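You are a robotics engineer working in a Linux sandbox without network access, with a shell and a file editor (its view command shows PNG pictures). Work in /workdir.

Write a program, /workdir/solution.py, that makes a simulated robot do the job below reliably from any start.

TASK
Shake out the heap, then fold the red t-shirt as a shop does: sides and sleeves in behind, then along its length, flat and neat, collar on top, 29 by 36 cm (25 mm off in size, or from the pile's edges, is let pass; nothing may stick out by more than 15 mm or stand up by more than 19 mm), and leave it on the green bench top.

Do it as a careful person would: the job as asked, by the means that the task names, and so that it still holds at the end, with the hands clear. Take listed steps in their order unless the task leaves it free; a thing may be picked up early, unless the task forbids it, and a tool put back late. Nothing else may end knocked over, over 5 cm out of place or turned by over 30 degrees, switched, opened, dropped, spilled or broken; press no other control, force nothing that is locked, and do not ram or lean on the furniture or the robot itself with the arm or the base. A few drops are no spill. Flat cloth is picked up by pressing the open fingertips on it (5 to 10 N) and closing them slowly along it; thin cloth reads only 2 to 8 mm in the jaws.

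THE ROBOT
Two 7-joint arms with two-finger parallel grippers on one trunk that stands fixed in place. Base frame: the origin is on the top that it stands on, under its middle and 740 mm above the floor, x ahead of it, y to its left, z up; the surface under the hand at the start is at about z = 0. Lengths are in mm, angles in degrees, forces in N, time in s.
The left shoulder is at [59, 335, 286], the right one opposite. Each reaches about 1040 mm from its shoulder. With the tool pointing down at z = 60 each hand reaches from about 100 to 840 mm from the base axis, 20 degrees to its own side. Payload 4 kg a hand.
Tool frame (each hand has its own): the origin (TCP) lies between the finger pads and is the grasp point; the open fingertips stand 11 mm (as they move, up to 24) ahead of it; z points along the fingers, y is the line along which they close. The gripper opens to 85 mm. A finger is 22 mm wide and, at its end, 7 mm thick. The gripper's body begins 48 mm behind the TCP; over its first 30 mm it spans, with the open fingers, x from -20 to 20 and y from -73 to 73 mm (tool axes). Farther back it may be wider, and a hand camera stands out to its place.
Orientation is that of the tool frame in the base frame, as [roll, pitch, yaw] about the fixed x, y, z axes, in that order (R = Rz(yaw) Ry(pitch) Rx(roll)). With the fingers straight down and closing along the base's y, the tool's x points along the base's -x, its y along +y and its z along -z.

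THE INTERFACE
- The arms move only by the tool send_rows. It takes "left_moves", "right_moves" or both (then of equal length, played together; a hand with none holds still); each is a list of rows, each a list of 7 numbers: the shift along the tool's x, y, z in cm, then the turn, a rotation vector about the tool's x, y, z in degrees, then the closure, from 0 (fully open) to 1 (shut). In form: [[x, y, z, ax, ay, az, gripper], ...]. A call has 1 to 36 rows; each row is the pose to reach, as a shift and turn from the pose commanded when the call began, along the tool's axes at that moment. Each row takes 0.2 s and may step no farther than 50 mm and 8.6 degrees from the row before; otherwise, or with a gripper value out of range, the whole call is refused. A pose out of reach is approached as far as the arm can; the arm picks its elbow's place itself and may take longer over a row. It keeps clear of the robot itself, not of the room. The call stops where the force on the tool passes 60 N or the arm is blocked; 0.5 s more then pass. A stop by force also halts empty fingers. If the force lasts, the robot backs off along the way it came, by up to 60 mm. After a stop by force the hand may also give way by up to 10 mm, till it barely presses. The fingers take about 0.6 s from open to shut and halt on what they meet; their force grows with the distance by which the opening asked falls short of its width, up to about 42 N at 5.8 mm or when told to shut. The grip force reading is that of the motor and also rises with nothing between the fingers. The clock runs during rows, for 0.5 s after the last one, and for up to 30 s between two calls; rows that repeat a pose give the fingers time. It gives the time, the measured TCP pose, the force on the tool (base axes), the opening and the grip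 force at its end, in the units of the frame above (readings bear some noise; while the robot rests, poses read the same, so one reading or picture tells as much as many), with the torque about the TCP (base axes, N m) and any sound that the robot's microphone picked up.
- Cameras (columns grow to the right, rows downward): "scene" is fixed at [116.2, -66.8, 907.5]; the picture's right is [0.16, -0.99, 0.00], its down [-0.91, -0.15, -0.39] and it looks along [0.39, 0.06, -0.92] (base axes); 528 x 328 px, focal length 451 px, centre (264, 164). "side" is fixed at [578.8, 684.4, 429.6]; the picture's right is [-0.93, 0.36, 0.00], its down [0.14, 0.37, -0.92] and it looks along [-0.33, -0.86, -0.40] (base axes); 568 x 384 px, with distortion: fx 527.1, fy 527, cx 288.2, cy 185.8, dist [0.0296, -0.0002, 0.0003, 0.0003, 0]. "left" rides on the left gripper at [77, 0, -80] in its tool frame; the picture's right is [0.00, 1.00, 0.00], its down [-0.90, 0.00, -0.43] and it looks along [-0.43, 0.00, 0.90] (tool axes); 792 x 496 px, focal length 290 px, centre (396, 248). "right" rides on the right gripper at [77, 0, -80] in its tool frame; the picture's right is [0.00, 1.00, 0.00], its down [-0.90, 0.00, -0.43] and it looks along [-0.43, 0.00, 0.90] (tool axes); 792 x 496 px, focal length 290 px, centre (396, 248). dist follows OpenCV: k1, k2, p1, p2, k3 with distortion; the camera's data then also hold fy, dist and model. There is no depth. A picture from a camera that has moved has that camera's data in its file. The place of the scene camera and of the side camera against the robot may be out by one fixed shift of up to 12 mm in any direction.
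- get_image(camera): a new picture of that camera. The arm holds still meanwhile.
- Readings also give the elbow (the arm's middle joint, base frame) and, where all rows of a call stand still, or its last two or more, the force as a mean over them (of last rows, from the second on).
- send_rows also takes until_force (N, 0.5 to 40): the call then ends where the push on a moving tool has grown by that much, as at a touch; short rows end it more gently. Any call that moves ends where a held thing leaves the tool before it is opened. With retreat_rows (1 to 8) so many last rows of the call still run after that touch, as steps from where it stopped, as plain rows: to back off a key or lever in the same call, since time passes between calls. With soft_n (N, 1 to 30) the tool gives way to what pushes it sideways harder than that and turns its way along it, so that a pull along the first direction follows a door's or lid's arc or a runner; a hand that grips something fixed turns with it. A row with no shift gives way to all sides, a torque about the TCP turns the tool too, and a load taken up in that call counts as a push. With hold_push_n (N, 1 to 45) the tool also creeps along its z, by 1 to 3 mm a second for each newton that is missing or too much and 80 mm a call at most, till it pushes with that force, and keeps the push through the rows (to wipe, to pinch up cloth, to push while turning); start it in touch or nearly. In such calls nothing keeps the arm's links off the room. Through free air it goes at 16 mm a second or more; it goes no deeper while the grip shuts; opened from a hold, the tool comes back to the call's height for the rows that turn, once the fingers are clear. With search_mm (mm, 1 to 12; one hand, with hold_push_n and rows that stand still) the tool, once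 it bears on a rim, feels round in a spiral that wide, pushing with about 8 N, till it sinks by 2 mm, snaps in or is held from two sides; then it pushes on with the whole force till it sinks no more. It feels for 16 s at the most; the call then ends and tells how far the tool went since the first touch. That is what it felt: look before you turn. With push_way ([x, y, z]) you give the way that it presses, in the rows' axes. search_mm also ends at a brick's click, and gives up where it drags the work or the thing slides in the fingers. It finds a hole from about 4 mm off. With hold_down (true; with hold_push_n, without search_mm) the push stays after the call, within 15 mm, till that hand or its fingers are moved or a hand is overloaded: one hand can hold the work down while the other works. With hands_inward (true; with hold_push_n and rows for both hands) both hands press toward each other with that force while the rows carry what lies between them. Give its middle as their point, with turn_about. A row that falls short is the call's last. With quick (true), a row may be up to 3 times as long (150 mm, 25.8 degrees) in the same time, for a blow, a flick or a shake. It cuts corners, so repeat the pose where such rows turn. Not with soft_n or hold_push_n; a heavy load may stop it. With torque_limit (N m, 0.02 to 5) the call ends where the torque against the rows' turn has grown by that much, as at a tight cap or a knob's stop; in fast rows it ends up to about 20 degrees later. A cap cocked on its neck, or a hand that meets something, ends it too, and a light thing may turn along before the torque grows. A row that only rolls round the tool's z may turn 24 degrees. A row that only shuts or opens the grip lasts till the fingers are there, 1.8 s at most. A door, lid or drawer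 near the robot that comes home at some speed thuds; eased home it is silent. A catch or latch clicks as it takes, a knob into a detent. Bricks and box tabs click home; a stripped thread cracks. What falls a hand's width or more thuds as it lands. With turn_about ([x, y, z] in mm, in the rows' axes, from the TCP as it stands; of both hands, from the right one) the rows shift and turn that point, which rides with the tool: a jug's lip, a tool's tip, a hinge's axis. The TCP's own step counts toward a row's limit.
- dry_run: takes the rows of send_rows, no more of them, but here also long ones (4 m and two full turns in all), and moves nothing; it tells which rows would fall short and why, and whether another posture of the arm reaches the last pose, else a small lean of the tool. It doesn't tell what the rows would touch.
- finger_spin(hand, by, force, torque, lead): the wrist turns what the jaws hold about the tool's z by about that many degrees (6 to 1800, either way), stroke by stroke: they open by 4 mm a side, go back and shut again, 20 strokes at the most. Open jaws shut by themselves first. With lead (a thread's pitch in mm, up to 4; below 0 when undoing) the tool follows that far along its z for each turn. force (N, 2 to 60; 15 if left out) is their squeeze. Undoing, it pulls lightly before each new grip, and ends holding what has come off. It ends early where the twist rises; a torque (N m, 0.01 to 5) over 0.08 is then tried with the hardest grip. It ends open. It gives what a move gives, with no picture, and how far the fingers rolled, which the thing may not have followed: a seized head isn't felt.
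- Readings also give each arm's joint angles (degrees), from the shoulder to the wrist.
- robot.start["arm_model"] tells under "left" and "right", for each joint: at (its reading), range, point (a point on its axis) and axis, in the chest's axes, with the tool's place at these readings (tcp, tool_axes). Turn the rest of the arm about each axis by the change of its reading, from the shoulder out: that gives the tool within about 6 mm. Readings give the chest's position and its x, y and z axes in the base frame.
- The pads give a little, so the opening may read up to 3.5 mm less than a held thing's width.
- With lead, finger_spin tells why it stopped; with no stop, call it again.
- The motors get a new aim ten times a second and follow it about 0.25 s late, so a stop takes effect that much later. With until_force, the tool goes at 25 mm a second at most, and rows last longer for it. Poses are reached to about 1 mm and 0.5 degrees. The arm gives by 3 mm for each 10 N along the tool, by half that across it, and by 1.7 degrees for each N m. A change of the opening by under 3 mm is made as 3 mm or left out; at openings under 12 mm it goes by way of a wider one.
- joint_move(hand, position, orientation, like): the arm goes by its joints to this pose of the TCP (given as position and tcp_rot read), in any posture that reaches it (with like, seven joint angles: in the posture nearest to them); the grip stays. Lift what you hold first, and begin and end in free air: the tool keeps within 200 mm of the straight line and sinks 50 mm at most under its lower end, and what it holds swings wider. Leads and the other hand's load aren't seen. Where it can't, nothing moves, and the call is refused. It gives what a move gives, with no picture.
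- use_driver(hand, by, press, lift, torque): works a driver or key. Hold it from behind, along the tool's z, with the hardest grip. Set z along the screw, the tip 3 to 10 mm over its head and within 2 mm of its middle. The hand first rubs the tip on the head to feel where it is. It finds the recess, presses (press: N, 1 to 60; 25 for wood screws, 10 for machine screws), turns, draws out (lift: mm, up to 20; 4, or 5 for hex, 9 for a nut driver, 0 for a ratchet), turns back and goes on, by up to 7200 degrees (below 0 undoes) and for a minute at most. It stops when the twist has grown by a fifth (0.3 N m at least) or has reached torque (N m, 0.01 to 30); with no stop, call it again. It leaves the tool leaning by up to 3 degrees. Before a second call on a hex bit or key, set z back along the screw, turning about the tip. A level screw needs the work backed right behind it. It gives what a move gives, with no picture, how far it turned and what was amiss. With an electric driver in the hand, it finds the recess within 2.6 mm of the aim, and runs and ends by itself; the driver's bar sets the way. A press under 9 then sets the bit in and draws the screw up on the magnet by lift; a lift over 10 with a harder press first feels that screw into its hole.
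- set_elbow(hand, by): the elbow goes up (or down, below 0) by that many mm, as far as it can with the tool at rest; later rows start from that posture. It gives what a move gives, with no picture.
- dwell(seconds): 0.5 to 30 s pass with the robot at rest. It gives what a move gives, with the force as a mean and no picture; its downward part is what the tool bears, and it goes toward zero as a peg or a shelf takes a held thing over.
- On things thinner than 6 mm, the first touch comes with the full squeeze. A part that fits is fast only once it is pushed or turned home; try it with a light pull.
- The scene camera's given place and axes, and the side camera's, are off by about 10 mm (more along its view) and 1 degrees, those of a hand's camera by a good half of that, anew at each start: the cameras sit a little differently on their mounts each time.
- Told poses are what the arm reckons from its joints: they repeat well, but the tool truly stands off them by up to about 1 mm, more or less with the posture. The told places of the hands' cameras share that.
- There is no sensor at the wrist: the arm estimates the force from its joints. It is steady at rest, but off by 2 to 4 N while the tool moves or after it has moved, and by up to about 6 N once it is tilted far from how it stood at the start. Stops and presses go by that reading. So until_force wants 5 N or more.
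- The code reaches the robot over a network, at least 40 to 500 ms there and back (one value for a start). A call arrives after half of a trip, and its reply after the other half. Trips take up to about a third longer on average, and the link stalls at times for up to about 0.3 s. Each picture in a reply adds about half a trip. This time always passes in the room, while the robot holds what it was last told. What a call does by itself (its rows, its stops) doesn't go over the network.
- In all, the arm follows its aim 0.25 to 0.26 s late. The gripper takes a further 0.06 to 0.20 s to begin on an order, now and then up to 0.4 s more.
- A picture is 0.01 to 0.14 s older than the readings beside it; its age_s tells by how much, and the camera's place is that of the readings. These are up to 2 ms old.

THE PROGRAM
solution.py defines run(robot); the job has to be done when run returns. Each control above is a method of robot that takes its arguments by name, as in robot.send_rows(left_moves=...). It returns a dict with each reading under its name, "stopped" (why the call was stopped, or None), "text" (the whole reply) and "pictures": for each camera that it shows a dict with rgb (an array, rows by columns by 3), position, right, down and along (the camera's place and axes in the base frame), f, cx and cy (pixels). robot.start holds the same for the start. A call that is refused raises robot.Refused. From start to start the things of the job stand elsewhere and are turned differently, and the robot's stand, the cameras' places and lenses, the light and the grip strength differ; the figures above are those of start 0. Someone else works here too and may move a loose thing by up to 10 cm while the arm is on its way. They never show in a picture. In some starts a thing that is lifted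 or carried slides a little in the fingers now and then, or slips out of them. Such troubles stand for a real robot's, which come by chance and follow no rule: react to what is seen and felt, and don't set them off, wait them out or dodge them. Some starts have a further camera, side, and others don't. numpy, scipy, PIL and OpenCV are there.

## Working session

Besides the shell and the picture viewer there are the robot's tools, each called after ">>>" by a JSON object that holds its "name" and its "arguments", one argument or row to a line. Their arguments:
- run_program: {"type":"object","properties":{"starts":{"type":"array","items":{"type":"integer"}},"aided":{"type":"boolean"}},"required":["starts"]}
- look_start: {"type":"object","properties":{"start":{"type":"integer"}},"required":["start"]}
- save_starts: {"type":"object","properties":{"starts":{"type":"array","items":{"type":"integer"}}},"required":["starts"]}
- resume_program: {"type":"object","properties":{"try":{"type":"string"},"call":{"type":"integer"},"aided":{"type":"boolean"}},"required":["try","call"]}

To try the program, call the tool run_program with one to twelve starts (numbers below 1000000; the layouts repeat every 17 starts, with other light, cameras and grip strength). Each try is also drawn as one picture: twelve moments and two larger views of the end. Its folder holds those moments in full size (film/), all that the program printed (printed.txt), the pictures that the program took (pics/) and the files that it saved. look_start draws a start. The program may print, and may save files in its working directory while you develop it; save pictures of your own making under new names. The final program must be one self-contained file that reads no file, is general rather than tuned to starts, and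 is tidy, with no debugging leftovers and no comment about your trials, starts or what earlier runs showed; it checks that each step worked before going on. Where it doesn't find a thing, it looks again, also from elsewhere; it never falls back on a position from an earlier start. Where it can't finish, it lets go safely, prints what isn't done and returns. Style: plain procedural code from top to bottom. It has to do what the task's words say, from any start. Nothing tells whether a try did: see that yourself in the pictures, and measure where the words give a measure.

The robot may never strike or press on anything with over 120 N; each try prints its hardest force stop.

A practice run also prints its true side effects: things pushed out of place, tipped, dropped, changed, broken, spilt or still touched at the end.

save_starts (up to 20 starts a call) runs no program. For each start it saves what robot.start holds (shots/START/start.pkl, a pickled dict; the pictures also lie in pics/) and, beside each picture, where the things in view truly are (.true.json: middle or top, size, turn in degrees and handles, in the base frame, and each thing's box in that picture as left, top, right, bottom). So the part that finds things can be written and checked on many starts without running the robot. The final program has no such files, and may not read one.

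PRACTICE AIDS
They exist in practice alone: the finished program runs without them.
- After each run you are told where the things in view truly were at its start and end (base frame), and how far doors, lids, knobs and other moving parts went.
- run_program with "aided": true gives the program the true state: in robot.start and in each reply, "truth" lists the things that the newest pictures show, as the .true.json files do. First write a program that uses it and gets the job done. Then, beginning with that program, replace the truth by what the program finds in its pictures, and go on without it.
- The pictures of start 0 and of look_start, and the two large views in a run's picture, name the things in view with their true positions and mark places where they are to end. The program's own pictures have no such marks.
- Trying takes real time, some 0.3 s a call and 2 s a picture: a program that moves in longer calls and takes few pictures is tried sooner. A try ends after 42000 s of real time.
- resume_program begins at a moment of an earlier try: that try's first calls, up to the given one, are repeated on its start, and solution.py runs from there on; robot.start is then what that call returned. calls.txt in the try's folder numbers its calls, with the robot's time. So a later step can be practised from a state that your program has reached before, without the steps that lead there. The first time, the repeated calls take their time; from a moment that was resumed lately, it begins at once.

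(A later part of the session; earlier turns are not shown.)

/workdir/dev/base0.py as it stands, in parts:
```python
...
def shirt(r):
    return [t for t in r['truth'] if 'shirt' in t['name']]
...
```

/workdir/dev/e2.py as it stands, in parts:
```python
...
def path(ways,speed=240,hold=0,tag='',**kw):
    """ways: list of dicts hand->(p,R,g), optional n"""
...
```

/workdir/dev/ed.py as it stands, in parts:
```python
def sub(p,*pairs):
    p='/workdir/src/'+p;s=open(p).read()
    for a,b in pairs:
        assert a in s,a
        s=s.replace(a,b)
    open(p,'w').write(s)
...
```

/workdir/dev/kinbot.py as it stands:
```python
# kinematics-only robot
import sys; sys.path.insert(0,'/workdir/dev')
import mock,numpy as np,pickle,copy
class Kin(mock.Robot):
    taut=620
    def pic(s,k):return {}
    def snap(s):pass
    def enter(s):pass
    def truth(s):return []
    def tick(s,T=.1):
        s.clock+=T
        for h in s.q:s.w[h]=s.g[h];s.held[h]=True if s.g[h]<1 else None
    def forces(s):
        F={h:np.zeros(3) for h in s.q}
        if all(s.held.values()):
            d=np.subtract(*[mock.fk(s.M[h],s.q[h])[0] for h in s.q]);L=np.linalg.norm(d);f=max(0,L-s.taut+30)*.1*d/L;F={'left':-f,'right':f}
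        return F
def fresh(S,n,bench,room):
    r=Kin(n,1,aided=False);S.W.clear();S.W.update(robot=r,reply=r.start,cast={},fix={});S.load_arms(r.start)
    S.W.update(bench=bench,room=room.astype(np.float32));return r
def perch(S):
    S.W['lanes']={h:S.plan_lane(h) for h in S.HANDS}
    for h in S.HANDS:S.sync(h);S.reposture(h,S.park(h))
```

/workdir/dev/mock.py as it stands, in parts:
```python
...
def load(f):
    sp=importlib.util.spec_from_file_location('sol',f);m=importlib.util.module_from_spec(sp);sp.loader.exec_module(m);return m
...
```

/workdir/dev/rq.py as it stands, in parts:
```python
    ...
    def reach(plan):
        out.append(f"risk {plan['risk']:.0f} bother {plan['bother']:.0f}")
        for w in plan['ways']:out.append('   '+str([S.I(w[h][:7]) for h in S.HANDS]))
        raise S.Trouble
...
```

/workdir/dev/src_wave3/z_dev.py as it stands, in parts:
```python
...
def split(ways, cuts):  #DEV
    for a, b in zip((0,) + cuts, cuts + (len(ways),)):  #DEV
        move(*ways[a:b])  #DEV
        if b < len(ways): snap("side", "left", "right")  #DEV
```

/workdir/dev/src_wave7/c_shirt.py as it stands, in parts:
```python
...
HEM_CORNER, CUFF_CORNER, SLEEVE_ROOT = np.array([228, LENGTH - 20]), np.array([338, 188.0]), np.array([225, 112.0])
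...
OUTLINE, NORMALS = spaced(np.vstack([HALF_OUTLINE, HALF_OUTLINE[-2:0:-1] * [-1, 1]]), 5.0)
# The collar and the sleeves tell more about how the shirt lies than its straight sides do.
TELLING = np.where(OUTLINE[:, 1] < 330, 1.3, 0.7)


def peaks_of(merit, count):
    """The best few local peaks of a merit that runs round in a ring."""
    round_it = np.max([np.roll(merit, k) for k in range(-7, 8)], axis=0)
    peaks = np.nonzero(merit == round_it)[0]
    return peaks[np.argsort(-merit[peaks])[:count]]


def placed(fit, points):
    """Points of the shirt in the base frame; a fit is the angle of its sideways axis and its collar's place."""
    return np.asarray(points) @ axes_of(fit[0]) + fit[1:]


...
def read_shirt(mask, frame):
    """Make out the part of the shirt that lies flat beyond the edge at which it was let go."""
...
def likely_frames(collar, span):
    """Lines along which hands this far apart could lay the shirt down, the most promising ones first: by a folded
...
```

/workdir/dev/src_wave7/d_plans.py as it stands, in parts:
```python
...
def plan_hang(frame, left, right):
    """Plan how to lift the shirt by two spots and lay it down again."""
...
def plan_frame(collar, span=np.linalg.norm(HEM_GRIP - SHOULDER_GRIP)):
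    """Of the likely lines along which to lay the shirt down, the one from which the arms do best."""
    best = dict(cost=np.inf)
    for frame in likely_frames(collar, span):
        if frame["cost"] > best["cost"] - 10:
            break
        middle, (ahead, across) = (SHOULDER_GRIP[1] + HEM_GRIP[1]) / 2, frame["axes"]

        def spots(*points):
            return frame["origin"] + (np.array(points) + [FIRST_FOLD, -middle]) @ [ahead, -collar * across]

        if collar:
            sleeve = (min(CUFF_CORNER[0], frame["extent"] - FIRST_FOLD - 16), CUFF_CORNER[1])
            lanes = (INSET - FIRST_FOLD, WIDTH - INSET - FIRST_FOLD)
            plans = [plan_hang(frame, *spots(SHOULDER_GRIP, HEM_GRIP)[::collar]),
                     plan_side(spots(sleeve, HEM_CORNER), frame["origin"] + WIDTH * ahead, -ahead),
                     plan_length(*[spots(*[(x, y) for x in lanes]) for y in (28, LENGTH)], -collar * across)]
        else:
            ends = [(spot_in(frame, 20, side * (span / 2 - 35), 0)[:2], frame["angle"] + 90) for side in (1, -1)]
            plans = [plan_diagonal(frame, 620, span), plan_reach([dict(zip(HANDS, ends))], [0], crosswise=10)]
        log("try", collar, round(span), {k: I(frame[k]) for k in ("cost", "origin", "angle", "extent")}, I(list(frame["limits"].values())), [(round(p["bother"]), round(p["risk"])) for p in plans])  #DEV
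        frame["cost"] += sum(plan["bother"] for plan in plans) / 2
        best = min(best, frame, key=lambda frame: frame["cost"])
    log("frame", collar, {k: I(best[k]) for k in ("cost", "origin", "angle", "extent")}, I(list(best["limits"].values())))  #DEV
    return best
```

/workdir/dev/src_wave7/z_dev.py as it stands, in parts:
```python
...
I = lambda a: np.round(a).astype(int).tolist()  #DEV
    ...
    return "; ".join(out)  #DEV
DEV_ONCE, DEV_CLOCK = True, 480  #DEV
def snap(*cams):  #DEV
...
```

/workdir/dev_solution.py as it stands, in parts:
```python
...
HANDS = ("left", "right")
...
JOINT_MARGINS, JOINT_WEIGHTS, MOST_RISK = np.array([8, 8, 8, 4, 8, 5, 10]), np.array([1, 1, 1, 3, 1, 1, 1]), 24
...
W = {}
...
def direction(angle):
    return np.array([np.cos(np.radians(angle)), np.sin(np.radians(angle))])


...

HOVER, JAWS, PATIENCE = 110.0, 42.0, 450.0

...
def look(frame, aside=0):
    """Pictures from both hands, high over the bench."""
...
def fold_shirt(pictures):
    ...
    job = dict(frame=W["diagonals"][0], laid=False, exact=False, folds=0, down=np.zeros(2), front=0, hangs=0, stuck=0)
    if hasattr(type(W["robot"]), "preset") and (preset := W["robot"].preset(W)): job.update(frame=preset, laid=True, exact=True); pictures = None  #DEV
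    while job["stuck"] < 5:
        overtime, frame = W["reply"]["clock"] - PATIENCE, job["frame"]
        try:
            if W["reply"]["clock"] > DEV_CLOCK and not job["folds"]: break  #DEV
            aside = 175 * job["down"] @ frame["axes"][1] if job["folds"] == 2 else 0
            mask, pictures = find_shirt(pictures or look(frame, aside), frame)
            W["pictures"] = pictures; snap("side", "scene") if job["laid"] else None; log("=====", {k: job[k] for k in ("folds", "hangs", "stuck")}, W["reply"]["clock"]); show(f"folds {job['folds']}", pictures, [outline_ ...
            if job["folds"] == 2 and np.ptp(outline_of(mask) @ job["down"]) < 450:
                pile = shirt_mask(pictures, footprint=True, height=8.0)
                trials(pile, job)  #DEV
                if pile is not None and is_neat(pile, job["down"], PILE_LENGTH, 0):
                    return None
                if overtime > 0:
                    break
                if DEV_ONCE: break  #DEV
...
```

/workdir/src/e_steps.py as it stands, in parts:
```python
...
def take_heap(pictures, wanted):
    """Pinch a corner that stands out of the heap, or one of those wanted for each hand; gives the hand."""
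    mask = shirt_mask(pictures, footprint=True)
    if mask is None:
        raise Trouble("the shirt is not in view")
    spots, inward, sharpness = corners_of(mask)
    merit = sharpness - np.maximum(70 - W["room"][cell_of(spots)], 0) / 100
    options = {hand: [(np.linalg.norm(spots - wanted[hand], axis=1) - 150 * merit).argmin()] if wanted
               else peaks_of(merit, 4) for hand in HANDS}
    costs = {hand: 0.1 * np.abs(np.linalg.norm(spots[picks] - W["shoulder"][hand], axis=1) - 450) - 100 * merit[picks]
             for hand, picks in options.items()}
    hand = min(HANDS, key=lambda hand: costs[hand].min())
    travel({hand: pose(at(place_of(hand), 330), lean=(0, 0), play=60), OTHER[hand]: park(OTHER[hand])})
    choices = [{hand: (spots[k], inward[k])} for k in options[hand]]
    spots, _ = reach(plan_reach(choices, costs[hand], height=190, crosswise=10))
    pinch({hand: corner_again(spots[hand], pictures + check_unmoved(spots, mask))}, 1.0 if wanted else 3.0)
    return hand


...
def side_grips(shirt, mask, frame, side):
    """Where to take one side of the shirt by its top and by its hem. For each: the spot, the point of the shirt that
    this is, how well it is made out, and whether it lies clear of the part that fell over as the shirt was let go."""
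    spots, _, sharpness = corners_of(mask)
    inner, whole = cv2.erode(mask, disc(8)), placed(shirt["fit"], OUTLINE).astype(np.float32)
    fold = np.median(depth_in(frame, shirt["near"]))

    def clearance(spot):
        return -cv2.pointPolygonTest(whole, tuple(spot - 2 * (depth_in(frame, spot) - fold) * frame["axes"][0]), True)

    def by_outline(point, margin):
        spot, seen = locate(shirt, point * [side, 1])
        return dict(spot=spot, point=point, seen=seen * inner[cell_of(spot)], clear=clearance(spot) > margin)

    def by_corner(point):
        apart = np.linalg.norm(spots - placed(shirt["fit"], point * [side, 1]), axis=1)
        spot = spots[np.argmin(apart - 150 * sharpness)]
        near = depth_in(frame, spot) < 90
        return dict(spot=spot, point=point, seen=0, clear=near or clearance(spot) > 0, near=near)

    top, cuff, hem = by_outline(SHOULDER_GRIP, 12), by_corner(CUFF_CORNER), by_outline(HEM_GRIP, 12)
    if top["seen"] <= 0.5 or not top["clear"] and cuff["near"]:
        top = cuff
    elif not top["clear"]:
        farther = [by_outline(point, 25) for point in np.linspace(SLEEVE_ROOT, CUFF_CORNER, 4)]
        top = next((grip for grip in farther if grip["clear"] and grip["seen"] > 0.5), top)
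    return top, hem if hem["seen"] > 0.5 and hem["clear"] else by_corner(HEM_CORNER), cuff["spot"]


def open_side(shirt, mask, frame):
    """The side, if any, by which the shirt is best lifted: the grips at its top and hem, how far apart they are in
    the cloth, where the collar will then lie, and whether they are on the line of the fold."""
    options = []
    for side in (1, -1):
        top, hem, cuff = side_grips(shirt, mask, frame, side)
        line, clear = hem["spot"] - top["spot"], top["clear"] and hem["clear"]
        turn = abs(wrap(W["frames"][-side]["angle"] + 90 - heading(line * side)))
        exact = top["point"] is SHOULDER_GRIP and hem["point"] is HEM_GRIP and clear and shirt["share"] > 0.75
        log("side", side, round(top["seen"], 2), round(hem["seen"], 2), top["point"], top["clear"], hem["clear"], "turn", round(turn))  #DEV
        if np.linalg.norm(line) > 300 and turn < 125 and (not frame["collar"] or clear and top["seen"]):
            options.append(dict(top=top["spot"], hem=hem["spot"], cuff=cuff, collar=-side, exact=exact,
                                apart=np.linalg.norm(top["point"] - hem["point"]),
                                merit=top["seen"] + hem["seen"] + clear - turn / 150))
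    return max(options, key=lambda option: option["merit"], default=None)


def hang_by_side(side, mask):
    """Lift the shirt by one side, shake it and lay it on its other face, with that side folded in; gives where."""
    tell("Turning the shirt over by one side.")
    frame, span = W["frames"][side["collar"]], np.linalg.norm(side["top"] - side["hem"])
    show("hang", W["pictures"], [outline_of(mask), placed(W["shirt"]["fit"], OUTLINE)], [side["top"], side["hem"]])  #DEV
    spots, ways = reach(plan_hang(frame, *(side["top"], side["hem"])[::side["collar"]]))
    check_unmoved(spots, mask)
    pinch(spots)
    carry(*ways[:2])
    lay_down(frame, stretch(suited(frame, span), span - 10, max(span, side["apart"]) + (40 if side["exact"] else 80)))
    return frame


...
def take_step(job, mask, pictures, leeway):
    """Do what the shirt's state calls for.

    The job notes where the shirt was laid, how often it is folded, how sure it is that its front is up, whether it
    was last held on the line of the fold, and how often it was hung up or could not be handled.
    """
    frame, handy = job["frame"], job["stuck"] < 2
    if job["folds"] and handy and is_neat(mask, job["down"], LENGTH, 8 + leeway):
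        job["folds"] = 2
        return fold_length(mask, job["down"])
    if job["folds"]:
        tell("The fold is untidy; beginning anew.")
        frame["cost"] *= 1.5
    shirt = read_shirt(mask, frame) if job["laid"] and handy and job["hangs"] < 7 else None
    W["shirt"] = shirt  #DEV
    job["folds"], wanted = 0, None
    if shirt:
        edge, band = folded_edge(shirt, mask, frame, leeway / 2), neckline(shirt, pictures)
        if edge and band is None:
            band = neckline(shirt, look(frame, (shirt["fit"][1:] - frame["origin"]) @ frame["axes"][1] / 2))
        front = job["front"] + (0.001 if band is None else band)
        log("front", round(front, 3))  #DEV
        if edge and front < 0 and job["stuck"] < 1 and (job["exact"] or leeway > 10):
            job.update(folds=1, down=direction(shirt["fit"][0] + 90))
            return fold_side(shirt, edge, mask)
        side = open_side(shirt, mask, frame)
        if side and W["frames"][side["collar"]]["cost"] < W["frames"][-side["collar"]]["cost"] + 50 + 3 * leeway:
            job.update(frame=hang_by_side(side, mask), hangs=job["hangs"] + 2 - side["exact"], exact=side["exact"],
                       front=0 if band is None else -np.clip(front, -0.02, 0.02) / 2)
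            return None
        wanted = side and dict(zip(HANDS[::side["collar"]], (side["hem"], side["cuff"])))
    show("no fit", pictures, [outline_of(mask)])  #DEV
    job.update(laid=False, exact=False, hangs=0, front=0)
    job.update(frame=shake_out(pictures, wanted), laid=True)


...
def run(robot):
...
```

```bash
cd /workdir && python3 - <<'E'
import sys; sys.path.insert(0,'dev')
from ed import *
sub('e_steps.py',
('''               else peaks_of(merit, 4) for hand in HANDS}''','''               else peaks_of(merit, 4) for hand in wanted or HANDS}'''),
('''    hand = min(HANDS, key=lambda hand: costs[hand].min())''','''    hand = min(costs, key=lambda hand: costs[hand].min())'''),
('''else by_corner(HEM_CORNER), cuff["spot"]''','''else by_corner(HEM_CORNER)'''),
('''        top, hem, cuff = side_grips(''','''        top, hem = side_grips('''),
('''and clear and shirt["share"] > 0.75''','''and clear and shirt["share"] > SMOOTH'''),
('''hem=hem["spot"], cuff=cuff, collar''','''hem=hem["spot"], collar'''),
('''    frame, span = W["frames"][side["collar"]], np.linalg.norm(side["top"] - side["hem"])
''','''    best, span = W["frames"][side["collar"]], np.linalg.norm(side["top"] - side["hem"])
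'''),
('''    spots, ways = reach(plan_hang(frame, *(side["top"], side["hem"])[::side["collar"]]))
''','''    for frame in (best, *best["spares"]):
        plan = plan_hang(frame, *(side["top"], side["hem"])[::side["collar"]])
        if plan["risk"] < MOST_RISK - 6:
            break
    spots, ways = reach(plan)
'''),
('(40 if side["exact"] else 80)','(12 if side["exact"] else 80)'),
('''    shirt = read_shirt(mask, frame) if job["laid"] and handy and job["hangs"] < 7 else None''','''    shirt = read_shirt(mask, frame) if job["laid"] else None'''),
('''        if side and W["frames"][side["collar"]]["cost"] < W["frames"][-side["collar"]]["cost"] + 50 + 3 * leeway:
            job.update(frame=hang_by_side(side, mask), hangs=job["hangs"] + 2 - side["exact"], exact=side["exact"],
                       front=0 if band is None else -np.clip(front, -0.02, 0.02) / 2)
            return None
        wanted = side and dict(zip(HANDS[::side["collar"]], (side["hem"], side["cuff"])))
''','''        job["hangs"] += 4 if frame["collar"] and shirt["share"] < SMOOTH else 1
        if side and handy and job["hangs"] < 9 and extra_cost(side["collar"]) < 35 + 3 * leeway:
            job.update(frame=hang_by_side(side, mask), exact=side["exact"],
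                       front=0 if band is None else -np.clip(front, -0.02, 0.02) / 2)
            return None
        wanted = open_ends(shirt, frame)
'''),
('''    was last held on the line of the fold, and how often it was hung up or could not be handled.
''','''    was last held on the line of the fold, how often it was hung up (a wrinkled outcome counts fourfold) and how often
    it could not be handled.
'''),
('''def hang_by_side(''','''def extra_cost(collar):
    """How much harder it is to fold the shirt with its collar on this side than on the other."""
    return W["frames"][collar]["cost"] - W["frames"][-collar]["cost"]


def open_ends(shirt, frame):
    """For each hand, where it could begin to shake the shirt out anew so that the collar ends up on the right side."""
    side = np.sign(direction(shirt["fit"][0]) @ frame["axes"][0])
    ends = [CUFF_CORNER] if frame["collar"] else [CUFF_CORNER, HEM_CORNER]
    hands = HANDS[::frame["collar"] or min((1, -1), key=extra_cost)]
    return dict(zip(hands, placed(shirt["fit"], np.array(ends) * [side, 1])))


def hang_by_side('''))
sub('d_plans.py',
('''    """Of the likely lines along which to lay the shirt down, the one from which the arms do best."""
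    best = dict(cost=np.inf)
    for frame in likely_frames(collar, span):''','''    """Of the likely lines along which to lay the shirt down, the one from which the arms do best, with two spares."""
    best, frames = dict(cost=np.inf), likely_frames(collar, span)
    for frame in frames:'''),
('''#DEV
    return best''','''#DEV
    return dict(best, spares=[frame for frame in sorted(frames, key=lambda f: f["cost"]) if frame is not best][:2])'''))
sub('c_shirt.py',('''TELLING = np.where(OUTLINE[:, 1] < 330, 1.3, 0.7)
''','''TELLING = np.where(OUTLINE[:, 1] < 330, 1.3, 0.7)
# A shirt lies smooth if at least this share of its outline is where it should be.
SMOOTH = 0.82
'''))
E
sed -i 's/the collar ends up on the right side/the collar comes to lie well/' src/e_steps.py; sed -i 's/^DEV_ONCE, DEV_CLOCK = True, 480/DEV_ONCE, DEV_CLOCK = False, 9999/' src/z_dev.py; ./build.sh
cat > dev/ds8.py <<'E'
# all states with frames replanned by the present code; replay of the next step with the kinematic robot
import sys; sys.path.insert(0,'/workdir/dev')
from dv import *
from kinbot import *
import multiprocessing as mp,time,re,traceback,itertools
D=D+pickle.load(open('/workdir/loc/ds7.pkl','rb'))
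def job(run):
    ds=[d for d in D if d['name'].split('@')[0].split('#')[0]==run];n=int(run[2:])%17;d=ds[0];res=[]
    S.log=lambda *a:None;fresh(S,n,d['bench'],d['room']);perch(S);F={c:S.plan_frame(c) for c in(1,-1)}
    res.append(f"{run} L{n} "+str([[(round(g['cost']),S.I(g['origin']),round(g['angle'])) for g in (f,*f['spares'])] for f in F.values()]))
    for d in ds:
        m=np.unpackbits(d['mask'])[:700*1100].reshape(700,1100);f=d['frame'];out=[];t=time.time();side=None
        S.log=lambda *a:None;r=fresh(S,n,d['bench'],d['room']);perch(S);S.shoot=lambda h:None;S.check_unmoved=lambda *a:[];S.show=lambda *a:None;S.tell=lambda *a:None
        S.W['frames']=F;S.W['pictures']=None
        try:
            S.look(f);sh=S.W['shirt']=S.read_shirt(m,f);side=sh and S.open_side(sh,m,f)
            if not side:continue
            S.log=lambda *a:out.append(str(min(x[2] for x in a[2])) if a[0]=='choose of' else f'r{a[1]}') if a[0] in('choose of','risk') and (a[0]!='risk' or a[1]>12) else None
            r.taut=max(side['apart'],np.linalg.norm(side['top']-side['hem']))+(25 if side['exact'] else 45)
            g=S.hang_by_side(side,m);o='ok'+('' if g is F[side['collar']] else ' SPARE')
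        except S.Trouble as e:o='TROUBLE '+str(e)+' '+str([x.name for x in traceback.extract_tb(e.__traceback__)][1:])
        res.append(f"   {d['name']} "+(f"c{side['collar']} {S.I(side['top'])} {S.I(side['hem'])}" if side else '')+f" {o} {out} ({time.time()-t:.0f}s)")
    return '\n'.join(res)
if __name__=='__main__':
    runs=list(dict.fromkeys(d['name'].split('@')[0].split('#')[0] for d in D));runs=[r for r in runs if int(r[2:])%17 in eval(sys.argv[1])]
    with mp.Pool(2) as p:
        for x in p.imap(job,runs):print(x,flush=True)
E
OMP_NUM_THREADS=1 timeout 570 python3 dev/ds8.py '(1,3,4,7,8,14,12)'
```

```text
6_105 L3 [[(247, [110, 128], -6), (302, [105, 164], -3), (313, [85, 152], -9)], [(207, [95, 152], -9), (213, [115, 152], -3), (222, [90, 116], -12)]]
   6_105@180 c-1 [355, -111] [377, 389] ok ['2'] (9s)
   6_105@216 c-1 [366, -155] [424, 415] ok ['1'] (7s)
   6_105@251 c-1 [398, -149] [420, 428] ok ['0'] (6s)
   6_105@293 c-1 [408, -157] [423, 432] ok ['0'] (7s)
6_106 L4 [[(171, [120, 164], -15), (175, [100, 164], -9), (177, [140, 188], -9)], [(112, [115, 176], -12), (110, [125, 164], -18), (120, [150, 164], -24)]]
   6_106@175 c-1 [449, 13] [272, 530] ok ['1'] (3s)
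   6_106@214 c-1 [340, -237] [488, 332] ok ['2'] (5s)
   6_106@245 c-1 [365, -171] [474, 402] ok ['1'] (3s)
   6_106@281 c-1 [365, -177] [476, 402] ok ['1'] (5s)
   6_106@312 c-1 [367, -166] [491, 390] ok ['4'] (3s)
6_116 L14 [[(280, [95, 212], -9), (281, [120, 224], -3), (303, [125, 224], -12)], [(353, [110, 284], -48), (412, [100, 296], -54), (413, [140, 272], -54)]]
   6_116@154 c-1 [468, 112] [184, 546] TROUBLE the arms can't do it from here ['hang_by_side', 'reach'] ['48', '79', '47'] (36s)
   6_116@219 c1 [483, 235] [43, -110] ok ['4'] (15s)
7_109 L7 [[(36, [150, 152], -18), (30, [170, 152], -24), (34, [185, 140], -30)], [(94, [135, 116], -27), (123, [180, 104], -39), (126, [160, 116], -33)]]
   7_109@193 c1 [418, 254] [293, -191] ok ['2'] (3s)
   7_109@277 c1 [537, 379] [437, -207] ok ['1'] (3s)
   7_109@308 c1 [534, 339] [352, -237] ok ['1'] (3s)
7_114 L12 [[(47, [195, 152], 12), (37, [175, 152], 3), (48, [165, 164], 9)], [(8, [195, 260], -12), (10, [180, 212], -12), (11, [215, 272], -18)]]
   7_114@174 c1 [613, 288] [195, -143] ok ['0'] (2s)
   7_114@304 c-1 [424, 20] [257, 582] ok ['0'] (3s)
   7_114@342 c-1 [431, -142] [559, 442] ok ['0'] (3s)
7_120 L1 [[(242, [125, 236], 0), (260, [145, 260], -3), (265, [120, 236], -9)], [(129, [125, 236], -3), (138, [135, 284], -54), (148, [115, 248], -9)]]
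   7_120@187 c1 [381, 653] [486, 79] ok ['0'] (2s)
   7_120@255 c1 [467, 506] [446, -78] ok ['0'] (2s)
   7_120@291 c1 [443, 528] [435, -56] ok ['0'] (2s)
   7_120@329 c1 [430, 519] [445, -61] ok ['0'] (2s)
7_122 L3 [[(259, [100, -136], 3), (295, [110, 152], -3), (314, [90, 164], -9)], [(207, [95, 152], -9), (212, [115, 152], -3), (215, [50, -16], -24)]]
   7_122@156 c1 [490, 83] [178, -222] ok ['1'] (3s)
```

```bash
cd /workdir && sed 's/^SMOOTH = 0.82/SMOOTH = 1.01/; s/110.0, 42.0, 450.0/110.0, 42.0, 300.0/' dev_solution.py > /tmp/force.py && (OMP_NUM_THREADS=1 timeout 500 python3 -u dev/mock.py /tmp/force.py 9 3 > /tmp/m1.txt 2>&1 & OMP_NUM_THREADS=1 timeout 500 python3 -u dev/mock.py dev_solution.py 7 2 > /tmp/m2.txt 2>&1; wait); grep -v holds /tmp/m1.txt | tail -22; echo; grep -v holds /tmp/m2.txt | tail -22; grep holds /tmp/m1.txt | cut -c1-70
```

```text
  18 s  Shaking the shirt out.
 103 s  Shaking the shirt out.
 160 s  Turning the shirt over by one side.
 191 s  Turning the shirt over by one side.
 222 s  Shaking the shirt out.
 275 s  Turning the shirt over by one side.
 303 s  Turning the shirt over by one side.
 329 s  Shaking the shirt out.
 383 s  Turning the shirt over by one side.
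Not done: the shirt is not folded.
clock 413 awake 296 compute 59.3 real 332

  20 s  Shaking the shirt out.
 101 s  Shaking the shirt out.
 156 s  Turning the shirt over by one side.
 186 s  Turning the shirt over by one side.
 219 s  Folding the other side in.
 235 s  The fold measures 681 by 280 mm; it juts out by 6 mm.
 235 s  Folding the shirt along its length.
 284 s  The fold measures 378 by 468 mm; it juts out by 15 mm.
 284 s  The fold measures 378 by 476 mm; it juts out by 13 mm.
 284 s  The fold is untidy; beginning anew.
 284 s  Shaking the shirt out.
 378 s  Turning the shirt over by one side.
 408 s  Turning the shirt over by one side.
 439 s  Folding the other side in.
 455 s  The fold measures 688 by 278 mm; it juts out by 2 mm.
 455 s  Folding the shirt along its length.
 513 s  The fold measures 373 by 462 mm; it juts out by 12 mm.
Not done: the folded shirt is not as neat as asked.
clock 514 awake 364 compute 159.0 real 484
27.9 left holds 20 at [38.0, 50.0, -0.0] spread [279.0, 207.0]
49.5 right holds 5 at [342.0, 485.0, 0.0] spread [21.0, 36.0]
73.9 left holds 5 at [-225.0, 13.0, 0.0] spread [37.0, 23.0]
114.2 right holds 7 at [-214.0, 21.0, 0.0] spread [48.0, 47.0]
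134.0 left holds 9 at [160.0, 602.0, 0.0] spread [84.0, 60.0]
166.8 left holds 5 at [-152.0, 607.0, -0.0] spread [36.0, 21.0]
166.8 right holds 5 at [-219.0, 0.0, 0.0] spread [47.0, 0.0]
199.8 left holds 5 at [152.0, 607.0, 0.0] spread [36.0, 21.0]
199.8 right holds 8 at [168.0, 31.0, 0.0] spread [36.0, 21.0]
229.7 left holds 5 at [-342.0, 485.0, 0.0] spread [21.0, 36.0]
249.4 right holds 10 at [328.0, 459.0, -0.0] spread [45.0, 78.0]
280.6 left holds 6 at [-341.0, 495.0, -0.0] spread [48.0, 52.0]
280.6 right holds 6 at [-164.0, 27.0, 0.0] spread [36.0, 21.0]
308.7 left holds 5 at [152.0, 607.0, 0.0] spread [36.0, 21.0]
308.7 right holds 4 at [168.0, 20.0, 0.0] spread [36.0, 0.0]
336.2 left holds 4 at [-336.0, 486.0, -0.0] spread [48.0, 21.0]
354.5 right holds 8 at [208.0, 13.0, 0.0] spread [71.0, 41.0]
389.9 left holds 5 at [152.0, 607.0, 0.0] spread [36.0, 21.0]
389.9 right holds 10 at [207.0, 8.0, 0.0] spread [73.0, 20.0]
```

```bash
cd /workdir && ls loc/7_2 | head -30 && grep -c . solution.py && cmp solution.py dev/solution_wave7.py && echo fallback-intact; python3 - <<'E'
import cv2,glob,numpy as np
fs=sorted(glob.glob('/workdir/loc/7_2/s*.jpg'))[-4:]
cv2.imwrite('/workdir/v/a.png',np.hstack([cv2.resize(cv2.imread(f),(464,336)) for f in fs]))
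E
```

```text
film.png
log.txt
s01.jpg
s02.jpg
s03.jpg
s04.jpg
s05.jpg
s06.jpg
s07.jpg
s08.jpg
s09.jpg
s10.jpg
s11.jpg
s12.jpg
s13.jpg
s14.jpg
s15.jpg
s16.jpg
s17.jpg
s18.jpg
s19.jpg
s20.jpg
s21.jpg
s22.jpg
s23.jpg
s24.jpg
s25.jpg
s26.jpg
1181
fallback-intact
```

View /workdir/v/a.png

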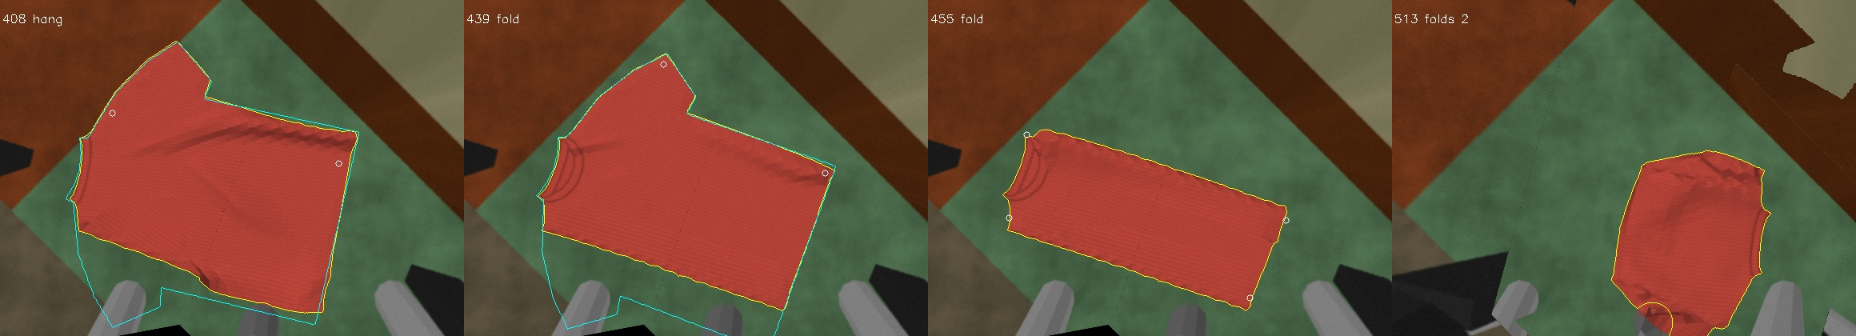

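```bash
cd /workdir && sed -i 's/ snap("side", "scene") if job\["laid"\] else None;//' src/e_steps.py && ./build.sh && cp -r src dev/src_wave8 && cp dev_solution.py solution.py && python3 -m py_compile solution.py && grep -n 'snap(\|^DEV_ONCE\|^HOVER' solution.py
```

```text
890:HOVER, JAWS, PATIENCE = 110.0, 42.0, 450.0
1552:DEV_ONCE, DEV_CLOCK = False, 9999  #DEV
1553:def snap(*cams):  #DEV
```

>>> {"name": "run_program", "arguments": {
  "starts": [308,309,314,318,320,322],
  "aided": false
}}

```text
start 308: the program ran to its end; ended at 649 s after 246 calls; force stops 0; side effects: none; picture: runs/020_start308/film.png
truly, at the start (base frame, mm): green bench top top [348.0, -199.0, 0.0], turned 90.0 degrees; red t-shirt middle [524.0, 241.0, 44.0], its own corners (two of the hem, then the upper outer ends) [[617.0, 224.0, 5.0], [508.0, 226.0, 2.0], [636.0, 343.0, 12.0], [573.0, 165.0, 1.0]], the middle of its top edge [426.0, 303.0, 4.0], 12% lying open
truly, at the end (base frame, mm): green bench top top [348.0, -199.0, 0.0], turned 90.0 degrees; red t-shirt middle [361.0, -129.0, 7.0], its own corners (two of the hem, then the upper outer ends) [[516.0, -84.0, 21.0], [300.0, 289.0, 10.0], [645.0, -6.0, 3.0], [176.0, -467.0, 3.0]], the middle of its top edge [490.0, -338.0, 2.0], 61% lying open
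truly, parts that move: brown carton right top flap turns from 90 (shut) to 0 (open) degrees: -0 at the start, -0 to -0 on the way, -0 at the end
  19 s  Shaking the shirt out.
 142 s  Turning the shirt over by one side.
 181 s  Turning the shirt over by one side.
 217 s  Shaking the shirt out.
 281 s  Turning the shirt over by one side.
 323 s  Turning the shirt over by one side.
 359 s  Turning the shirt over by one side.
 398 s  Turning the shirt over by one side.
 428 s  Turning the shirt over by one side.
 475 s  Turning the shirt over by one side.
 506 s  Turning the shirt over by one side.
 540 s  Turning the shirt over by one side.
 580 s  Shaking the shirt out.
Not done: the shirt is not folded.

start 309: the program ran to its end; ended at 682 s after 217 calls; force stops 0; side effects: none; picture: runs/020_start309/film.png
truly, at the start (base frame, mm): green bench top top [148.0, -99.0, 0.0], turned 90.0 degrees; red t-shirt middle [340.0, 360.0, 44.0], its own corners (two of the hem, then the upper outer ends) [[434.0, 355.0, 5.0], [326.0, 342.0, 2.0], [438.0, 475.0, 12.0], [399.0, 290.0, 1.0]], the middle of its top edge [235.0, 408.0, 4.0], 12% lying open; twine spool middle [388.0, 675.0, 39.0], turned 90.0 degrees
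truly, at the end (base frame, mm): green bench top top [148.0, -99.0, 0.0], turned 90.0 degrees; red t-shirt middle [295.0, 157.0, 8.0], its own corners (two of the hem, then the upper outer ends) [[389.0, 252.0, 2.0], [109.0, 472.0, 33.0], [514.0, 321.0, 1.0], [197.0, -236.0, 5.0]], the middle of its top edge [457.0, -3.0, 2.0], 61% lying open
truly, parts that move: brown carton right top flap turns from 90 (shut) to 0 (open) degrees: -0 at the start, -0 to -0 on the way, -0 at the end; brown carton back top flap turns from 90 (shut) to 0 (open) degrees: 0 at the start, 0 to 0 on the way, 0 at the end; brown carton back wall turns from 90 (shut) to 0 (open) degrees: 178 at the start, 178 to 178 on the way, 178 at the end; brown carton right bottom flap turns from 90 (shut) to 0 (open) degrees: -0 at the start, -0 to -0 on the way, -0 at the end; brown carton right wall turns from 90 (shut) to 0 (open) degrees: 2 at the start, 2 to 2 on the way, 2 at the end
  20 s  Shaking the shirt out.
 167 s  Turning the shirt over by one side.
 221 s  Turning the shirt over by one side.
 271 s  Turning the shirt over by one side.
 319 s  Turning the shirt over by one side.
 360 s  Turning the shirt over by one side.
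 396 s  Shaking the shirt out.
 472 s  Turning the shirt over by one side.
 516 s  Turning the shirt over by one side.
 574 s  Shaking the shirt out.
Not done: the shirt is not folded.

start 314: the program ran to its end; ended at 508 s after 174 calls; force stops 0; side effects: none; picture: runs/020_start314/film.png
truly, at the start (base frame, mm): green bench top top [105.0, -33.0, 0.0], turned 45.0 degrees; red t-shirt middle [459.0, 247.0, 44.0], its own corners (two of the hem, then the upper outer ends) [[507.0, 166.0, 5.0], [437.0, 248.0, 2.0], [609.0, 231.0, 12.0], [435.0, 159.0, 1.0]], the middle of its top edge [439.0, 361.0, 4.0], 12% lying open
truly, at the end (base frame, mm): green bench top top [105.0, -33.0, 0.0], turned 45.0 degrees; red t-shirt middle [295.0, 306.0, 12.0], its own corners (two of the hem, then the upper outer ends) [[241.0, 465.0, 10.0], [425.0, 441.0, 14.0], [337.0, 275.0, 19.0], [313.0, 359.0, 6.0]], the middle of its top edge [339.0, 475.0, 3.0], 29% lying open
truly, parts that move: brown carton right bottom flap turns from 90 (shut) to 0 (open) degrees: -0 at the start, -0 to -0 on the way, -0 at the end; brown carton right wall turns from 90 (shut) to 0 (open) degrees: 2 at the start, 2 to 2 on the way, 2 at the end; brown carton back bottom flap turns from 90 (shut) to 0 (open) degrees: 0 at the start, 0 to 0 on the way, 0 at the end; brown carton back wall turns from 90 (shut) to 0 (open) degrees: 178 at the start, 178 to 178 on the way, 178 at the end; brown carton right top flap turns from 90 (shut) to 0 (open) degrees: -0 at the start, -0 to -0 on the way, -0 at the end
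  19 s  Shaking the shirt out.
 153 s  Shaking the shirt out.
 232 s  Turning the shirt over by one side.
 274 s  Turning the shirt over by one side.
 317 s  Turning the shirt over by one side.
 355 s  Turning the shirt over by one side.
 389 s  Turning the shirt over by one side.
 425 s  Folding the other side in.
 444 s  The fold measures 680 by 296 mm; it juts out by 4 mm.
 444 s  Folding the shirt along its length.
 508 s  The fold measures 360 by 307 mm; it juts out by 2 mm.
The shirt is shaken out and folded.

start 318: the program ran to its end; ended at 304 s after 110 calls; force stops 0; side effects: none; picture: runs/020_start318/film.png
truly, at the start (base frame, mm): green bench top top [348.0, 201.0, 0.0], turned 90.0 degrees; red t-shirt middle [522.0, 673.0, 44.0], its own corners (two of the hem, then the upper outer ends) [[616.0, 686.0, 4.0], [513.0, 653.0, 2.0], [595.0, 806.0, 12.0], [594.0, 617.0, 1.0]], the middle of its top edge [410.0, 699.0, 4.0], 12% lying open; twine spool middle [588.0, 975.0, 39.0], turned 90.0 degrees; blue shorts middle [474.0, -300.0, 33.0], its own corners (two of the hem, then the upper outer ends) [[520.0, -311.0, 1.0], [511.0, -181.0, 1.0], [406.0, -182.0, 6.0], [381.0, -331.0, 2.0]], the middle of its top edge [454.0, -225.0, 1.0], 18% lying open
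truly, at the end (base frame, mm): green bench top top [348.0, 201.0, 0.0], turned 90.0 degrees; red t-shirt middle [410.0, 448.0, 11.0], its own corners (two of the hem, then the upper outer ends) [[334.0, 603.0, 10.0], [496.0, 592.0, 8.0], [386.0, 436.0, 10.0], [454.0, 513.0, 19.0]], the middle of its top edge [437.0, 618.0, 2.0], 29% lying open
  22 s  Shaking the shirt out.
 143 s  Turning the shirt over by one side.
 182 s  Turning the shirt over by one side.
 214 s  Folding the other side in.
 240 s  The fold measures 683 by 296 mm; it juts out by 3 mm.
 240 s  Folding the shirt along its length.
 304 s  The fold measures 345 by 307 mm; it juts out by 2 mm.
The shirt is shaken out and folded.

start 320: the program ran to its end; ended at 614 s after 200 calls; force stops 0; side effects: none; picture: runs/020_start320/film.png
truly, at the start (base frame, mm): green bench top top [35.0, -33.0, 0.0], turned 45.0 degrees; red t-shirt middle [456.0, 147.0, 44.0], its own corners (two of the hem, then the upper outer ends) [[537.0, 99.0, 5.0], [436.0, 137.0, 2.0], [596.0, 204.0, 12.0], [477.0, 58.0, 1.0]], the middle of its top edge [385.0, 238.0, 4.0], 12% lying open; twine spool middle [752.0, 344.0, 39.0], turned 45.0 degrees; red tape gun middle [513.0, 574.0, 29.0], turned -35.0 degrees
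truly, at the end (base frame, mm): green bench top top [35.0, -33.0, 0.0], turned 45.0 degrees; red t-shirt middle [329.0, 245.0, 5.0], its own corners (two of the hem, then the upper outer ends) [[474.0, -122.0, 2.0], [198.0, -103.0, 13.0], [339.0, 437.0, 16.0], [561.0, 392.0, 1.0]], the middle of its top edge [309.0, 544.0, 3.0], 75% lying open
truly, parts that move: brown carton right bottom flap turns from 90 (shut) to 0 (open) degrees: -0 at the start, -0 to -0 on the way, -0 at the end; brown carton right wall turns from 90 (shut) to 0 (open) degrees: 2 at the start, 2 to 2 on the way, 2 at the end; brown carton back bottom flap turns from 90 (shut) to 0 (open) degrees: 0 at the start, 0 to 0 on the way, 0 at the end; brown carton back wall turns from 90 (shut) to 0 (open) degrees: 178 at the start, 178 to 178 on the way, 178 at the end; brown carton back top flap turns from 90 (shut) to 0 (open) degrees: 0 at the start, 0 to 0 on the way, 0 at the end; brown carton right top flap turns from 90 (shut) to 0 (open) degrees: -0 at the start, -0 to -0 on the way, -0 at the end
  20 s  Shaking the shirt out.
 158 s  Shaking the shirt out.
 228 s  Turning the shirt over by one side.
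 272 s  Shaking the shirt out.
 344 s  Shaking the shirt out.
 431 s  Shaking the shirt out.
 442 s  Trouble: the way is not free; letting go and looking again.
 463 s  Shaking the shirt out.
 534 s  Turning the shirt over by one side.
 574 s  Turning the shirt over by one side.
Not done: the shirt is not folded.

start 322: the program ran to its end; ended at 525 s after 183 calls; force stops 0; side effects: none; picture: runs/020_start322/film.png
truly, at the start (base frame, mm): green bench top top [298.0, -199.0, 0.0], turned 90.0 degrees; red t-shirt middle [415.0, 226.0, 44.0], its own corners (two of the hem, then the upper outer ends) [[500.0, 268.0, 5.0], [412.0, 204.0, 2.0], [443.0, 375.0, 12.0], [501.0, 195.0, 1.0]], the middle of its top edge [300.0, 216.0, 4.0], 12% lying open; twine spool middle [538.0, 575.0, 39.0], turned 90.0 degrees
truly, at the end (base frame, mm): green bench top top [298.0, -199.0, 0.0], turned 90.0 degrees; red t-shirt middle [356.0, 166.0, 12.0], its own corners (two of the hem, then the upper outer ends) [[345.0, 344.0, 7.0], [486.0, 260.0, 9.0], [334.0, 168.0, 16.0], [414.0, 207.0, 19.0]], the middle of its top edge [447.0, 312.0, 2.0], 29% lying open
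truly, parts that move: brown carton right top flap turns from 90 (shut) to 0 (open) degrees: -0 at the start, -0 to -0 on the way, -0 at the end
  19 s  Shaking the shirt out.
 108 s  Trouble: stopped in row 15 (left hand): the held thing left the tool; the commanded pose is now the measured one; letting go and looking again.
 117 s  Shaking the shirt out.
 255 s  Turning the shirt over by one side.
 293 s  Turning the shirt over by one side.
 345 s  Turning the shirt over by one side.
 379 s  Turning the shirt over by one side.
 422 s  Folding the other side in.
 444 s  The fold measures 687 by 291 mm; it juts out by 4 mm.
 444 s  Folding the shirt along its length.
 450 s  Trouble: the way is not free; letting go and looking again.
 464 s  The fold measures 693 by 291 mm; it juts out by 3 mm.
 464 s  Folding the shirt along its length.
 524 s  The fold measures 352 by 301 mm; it juts out by 5 mm.
The shirt is shaken out and folded.
```

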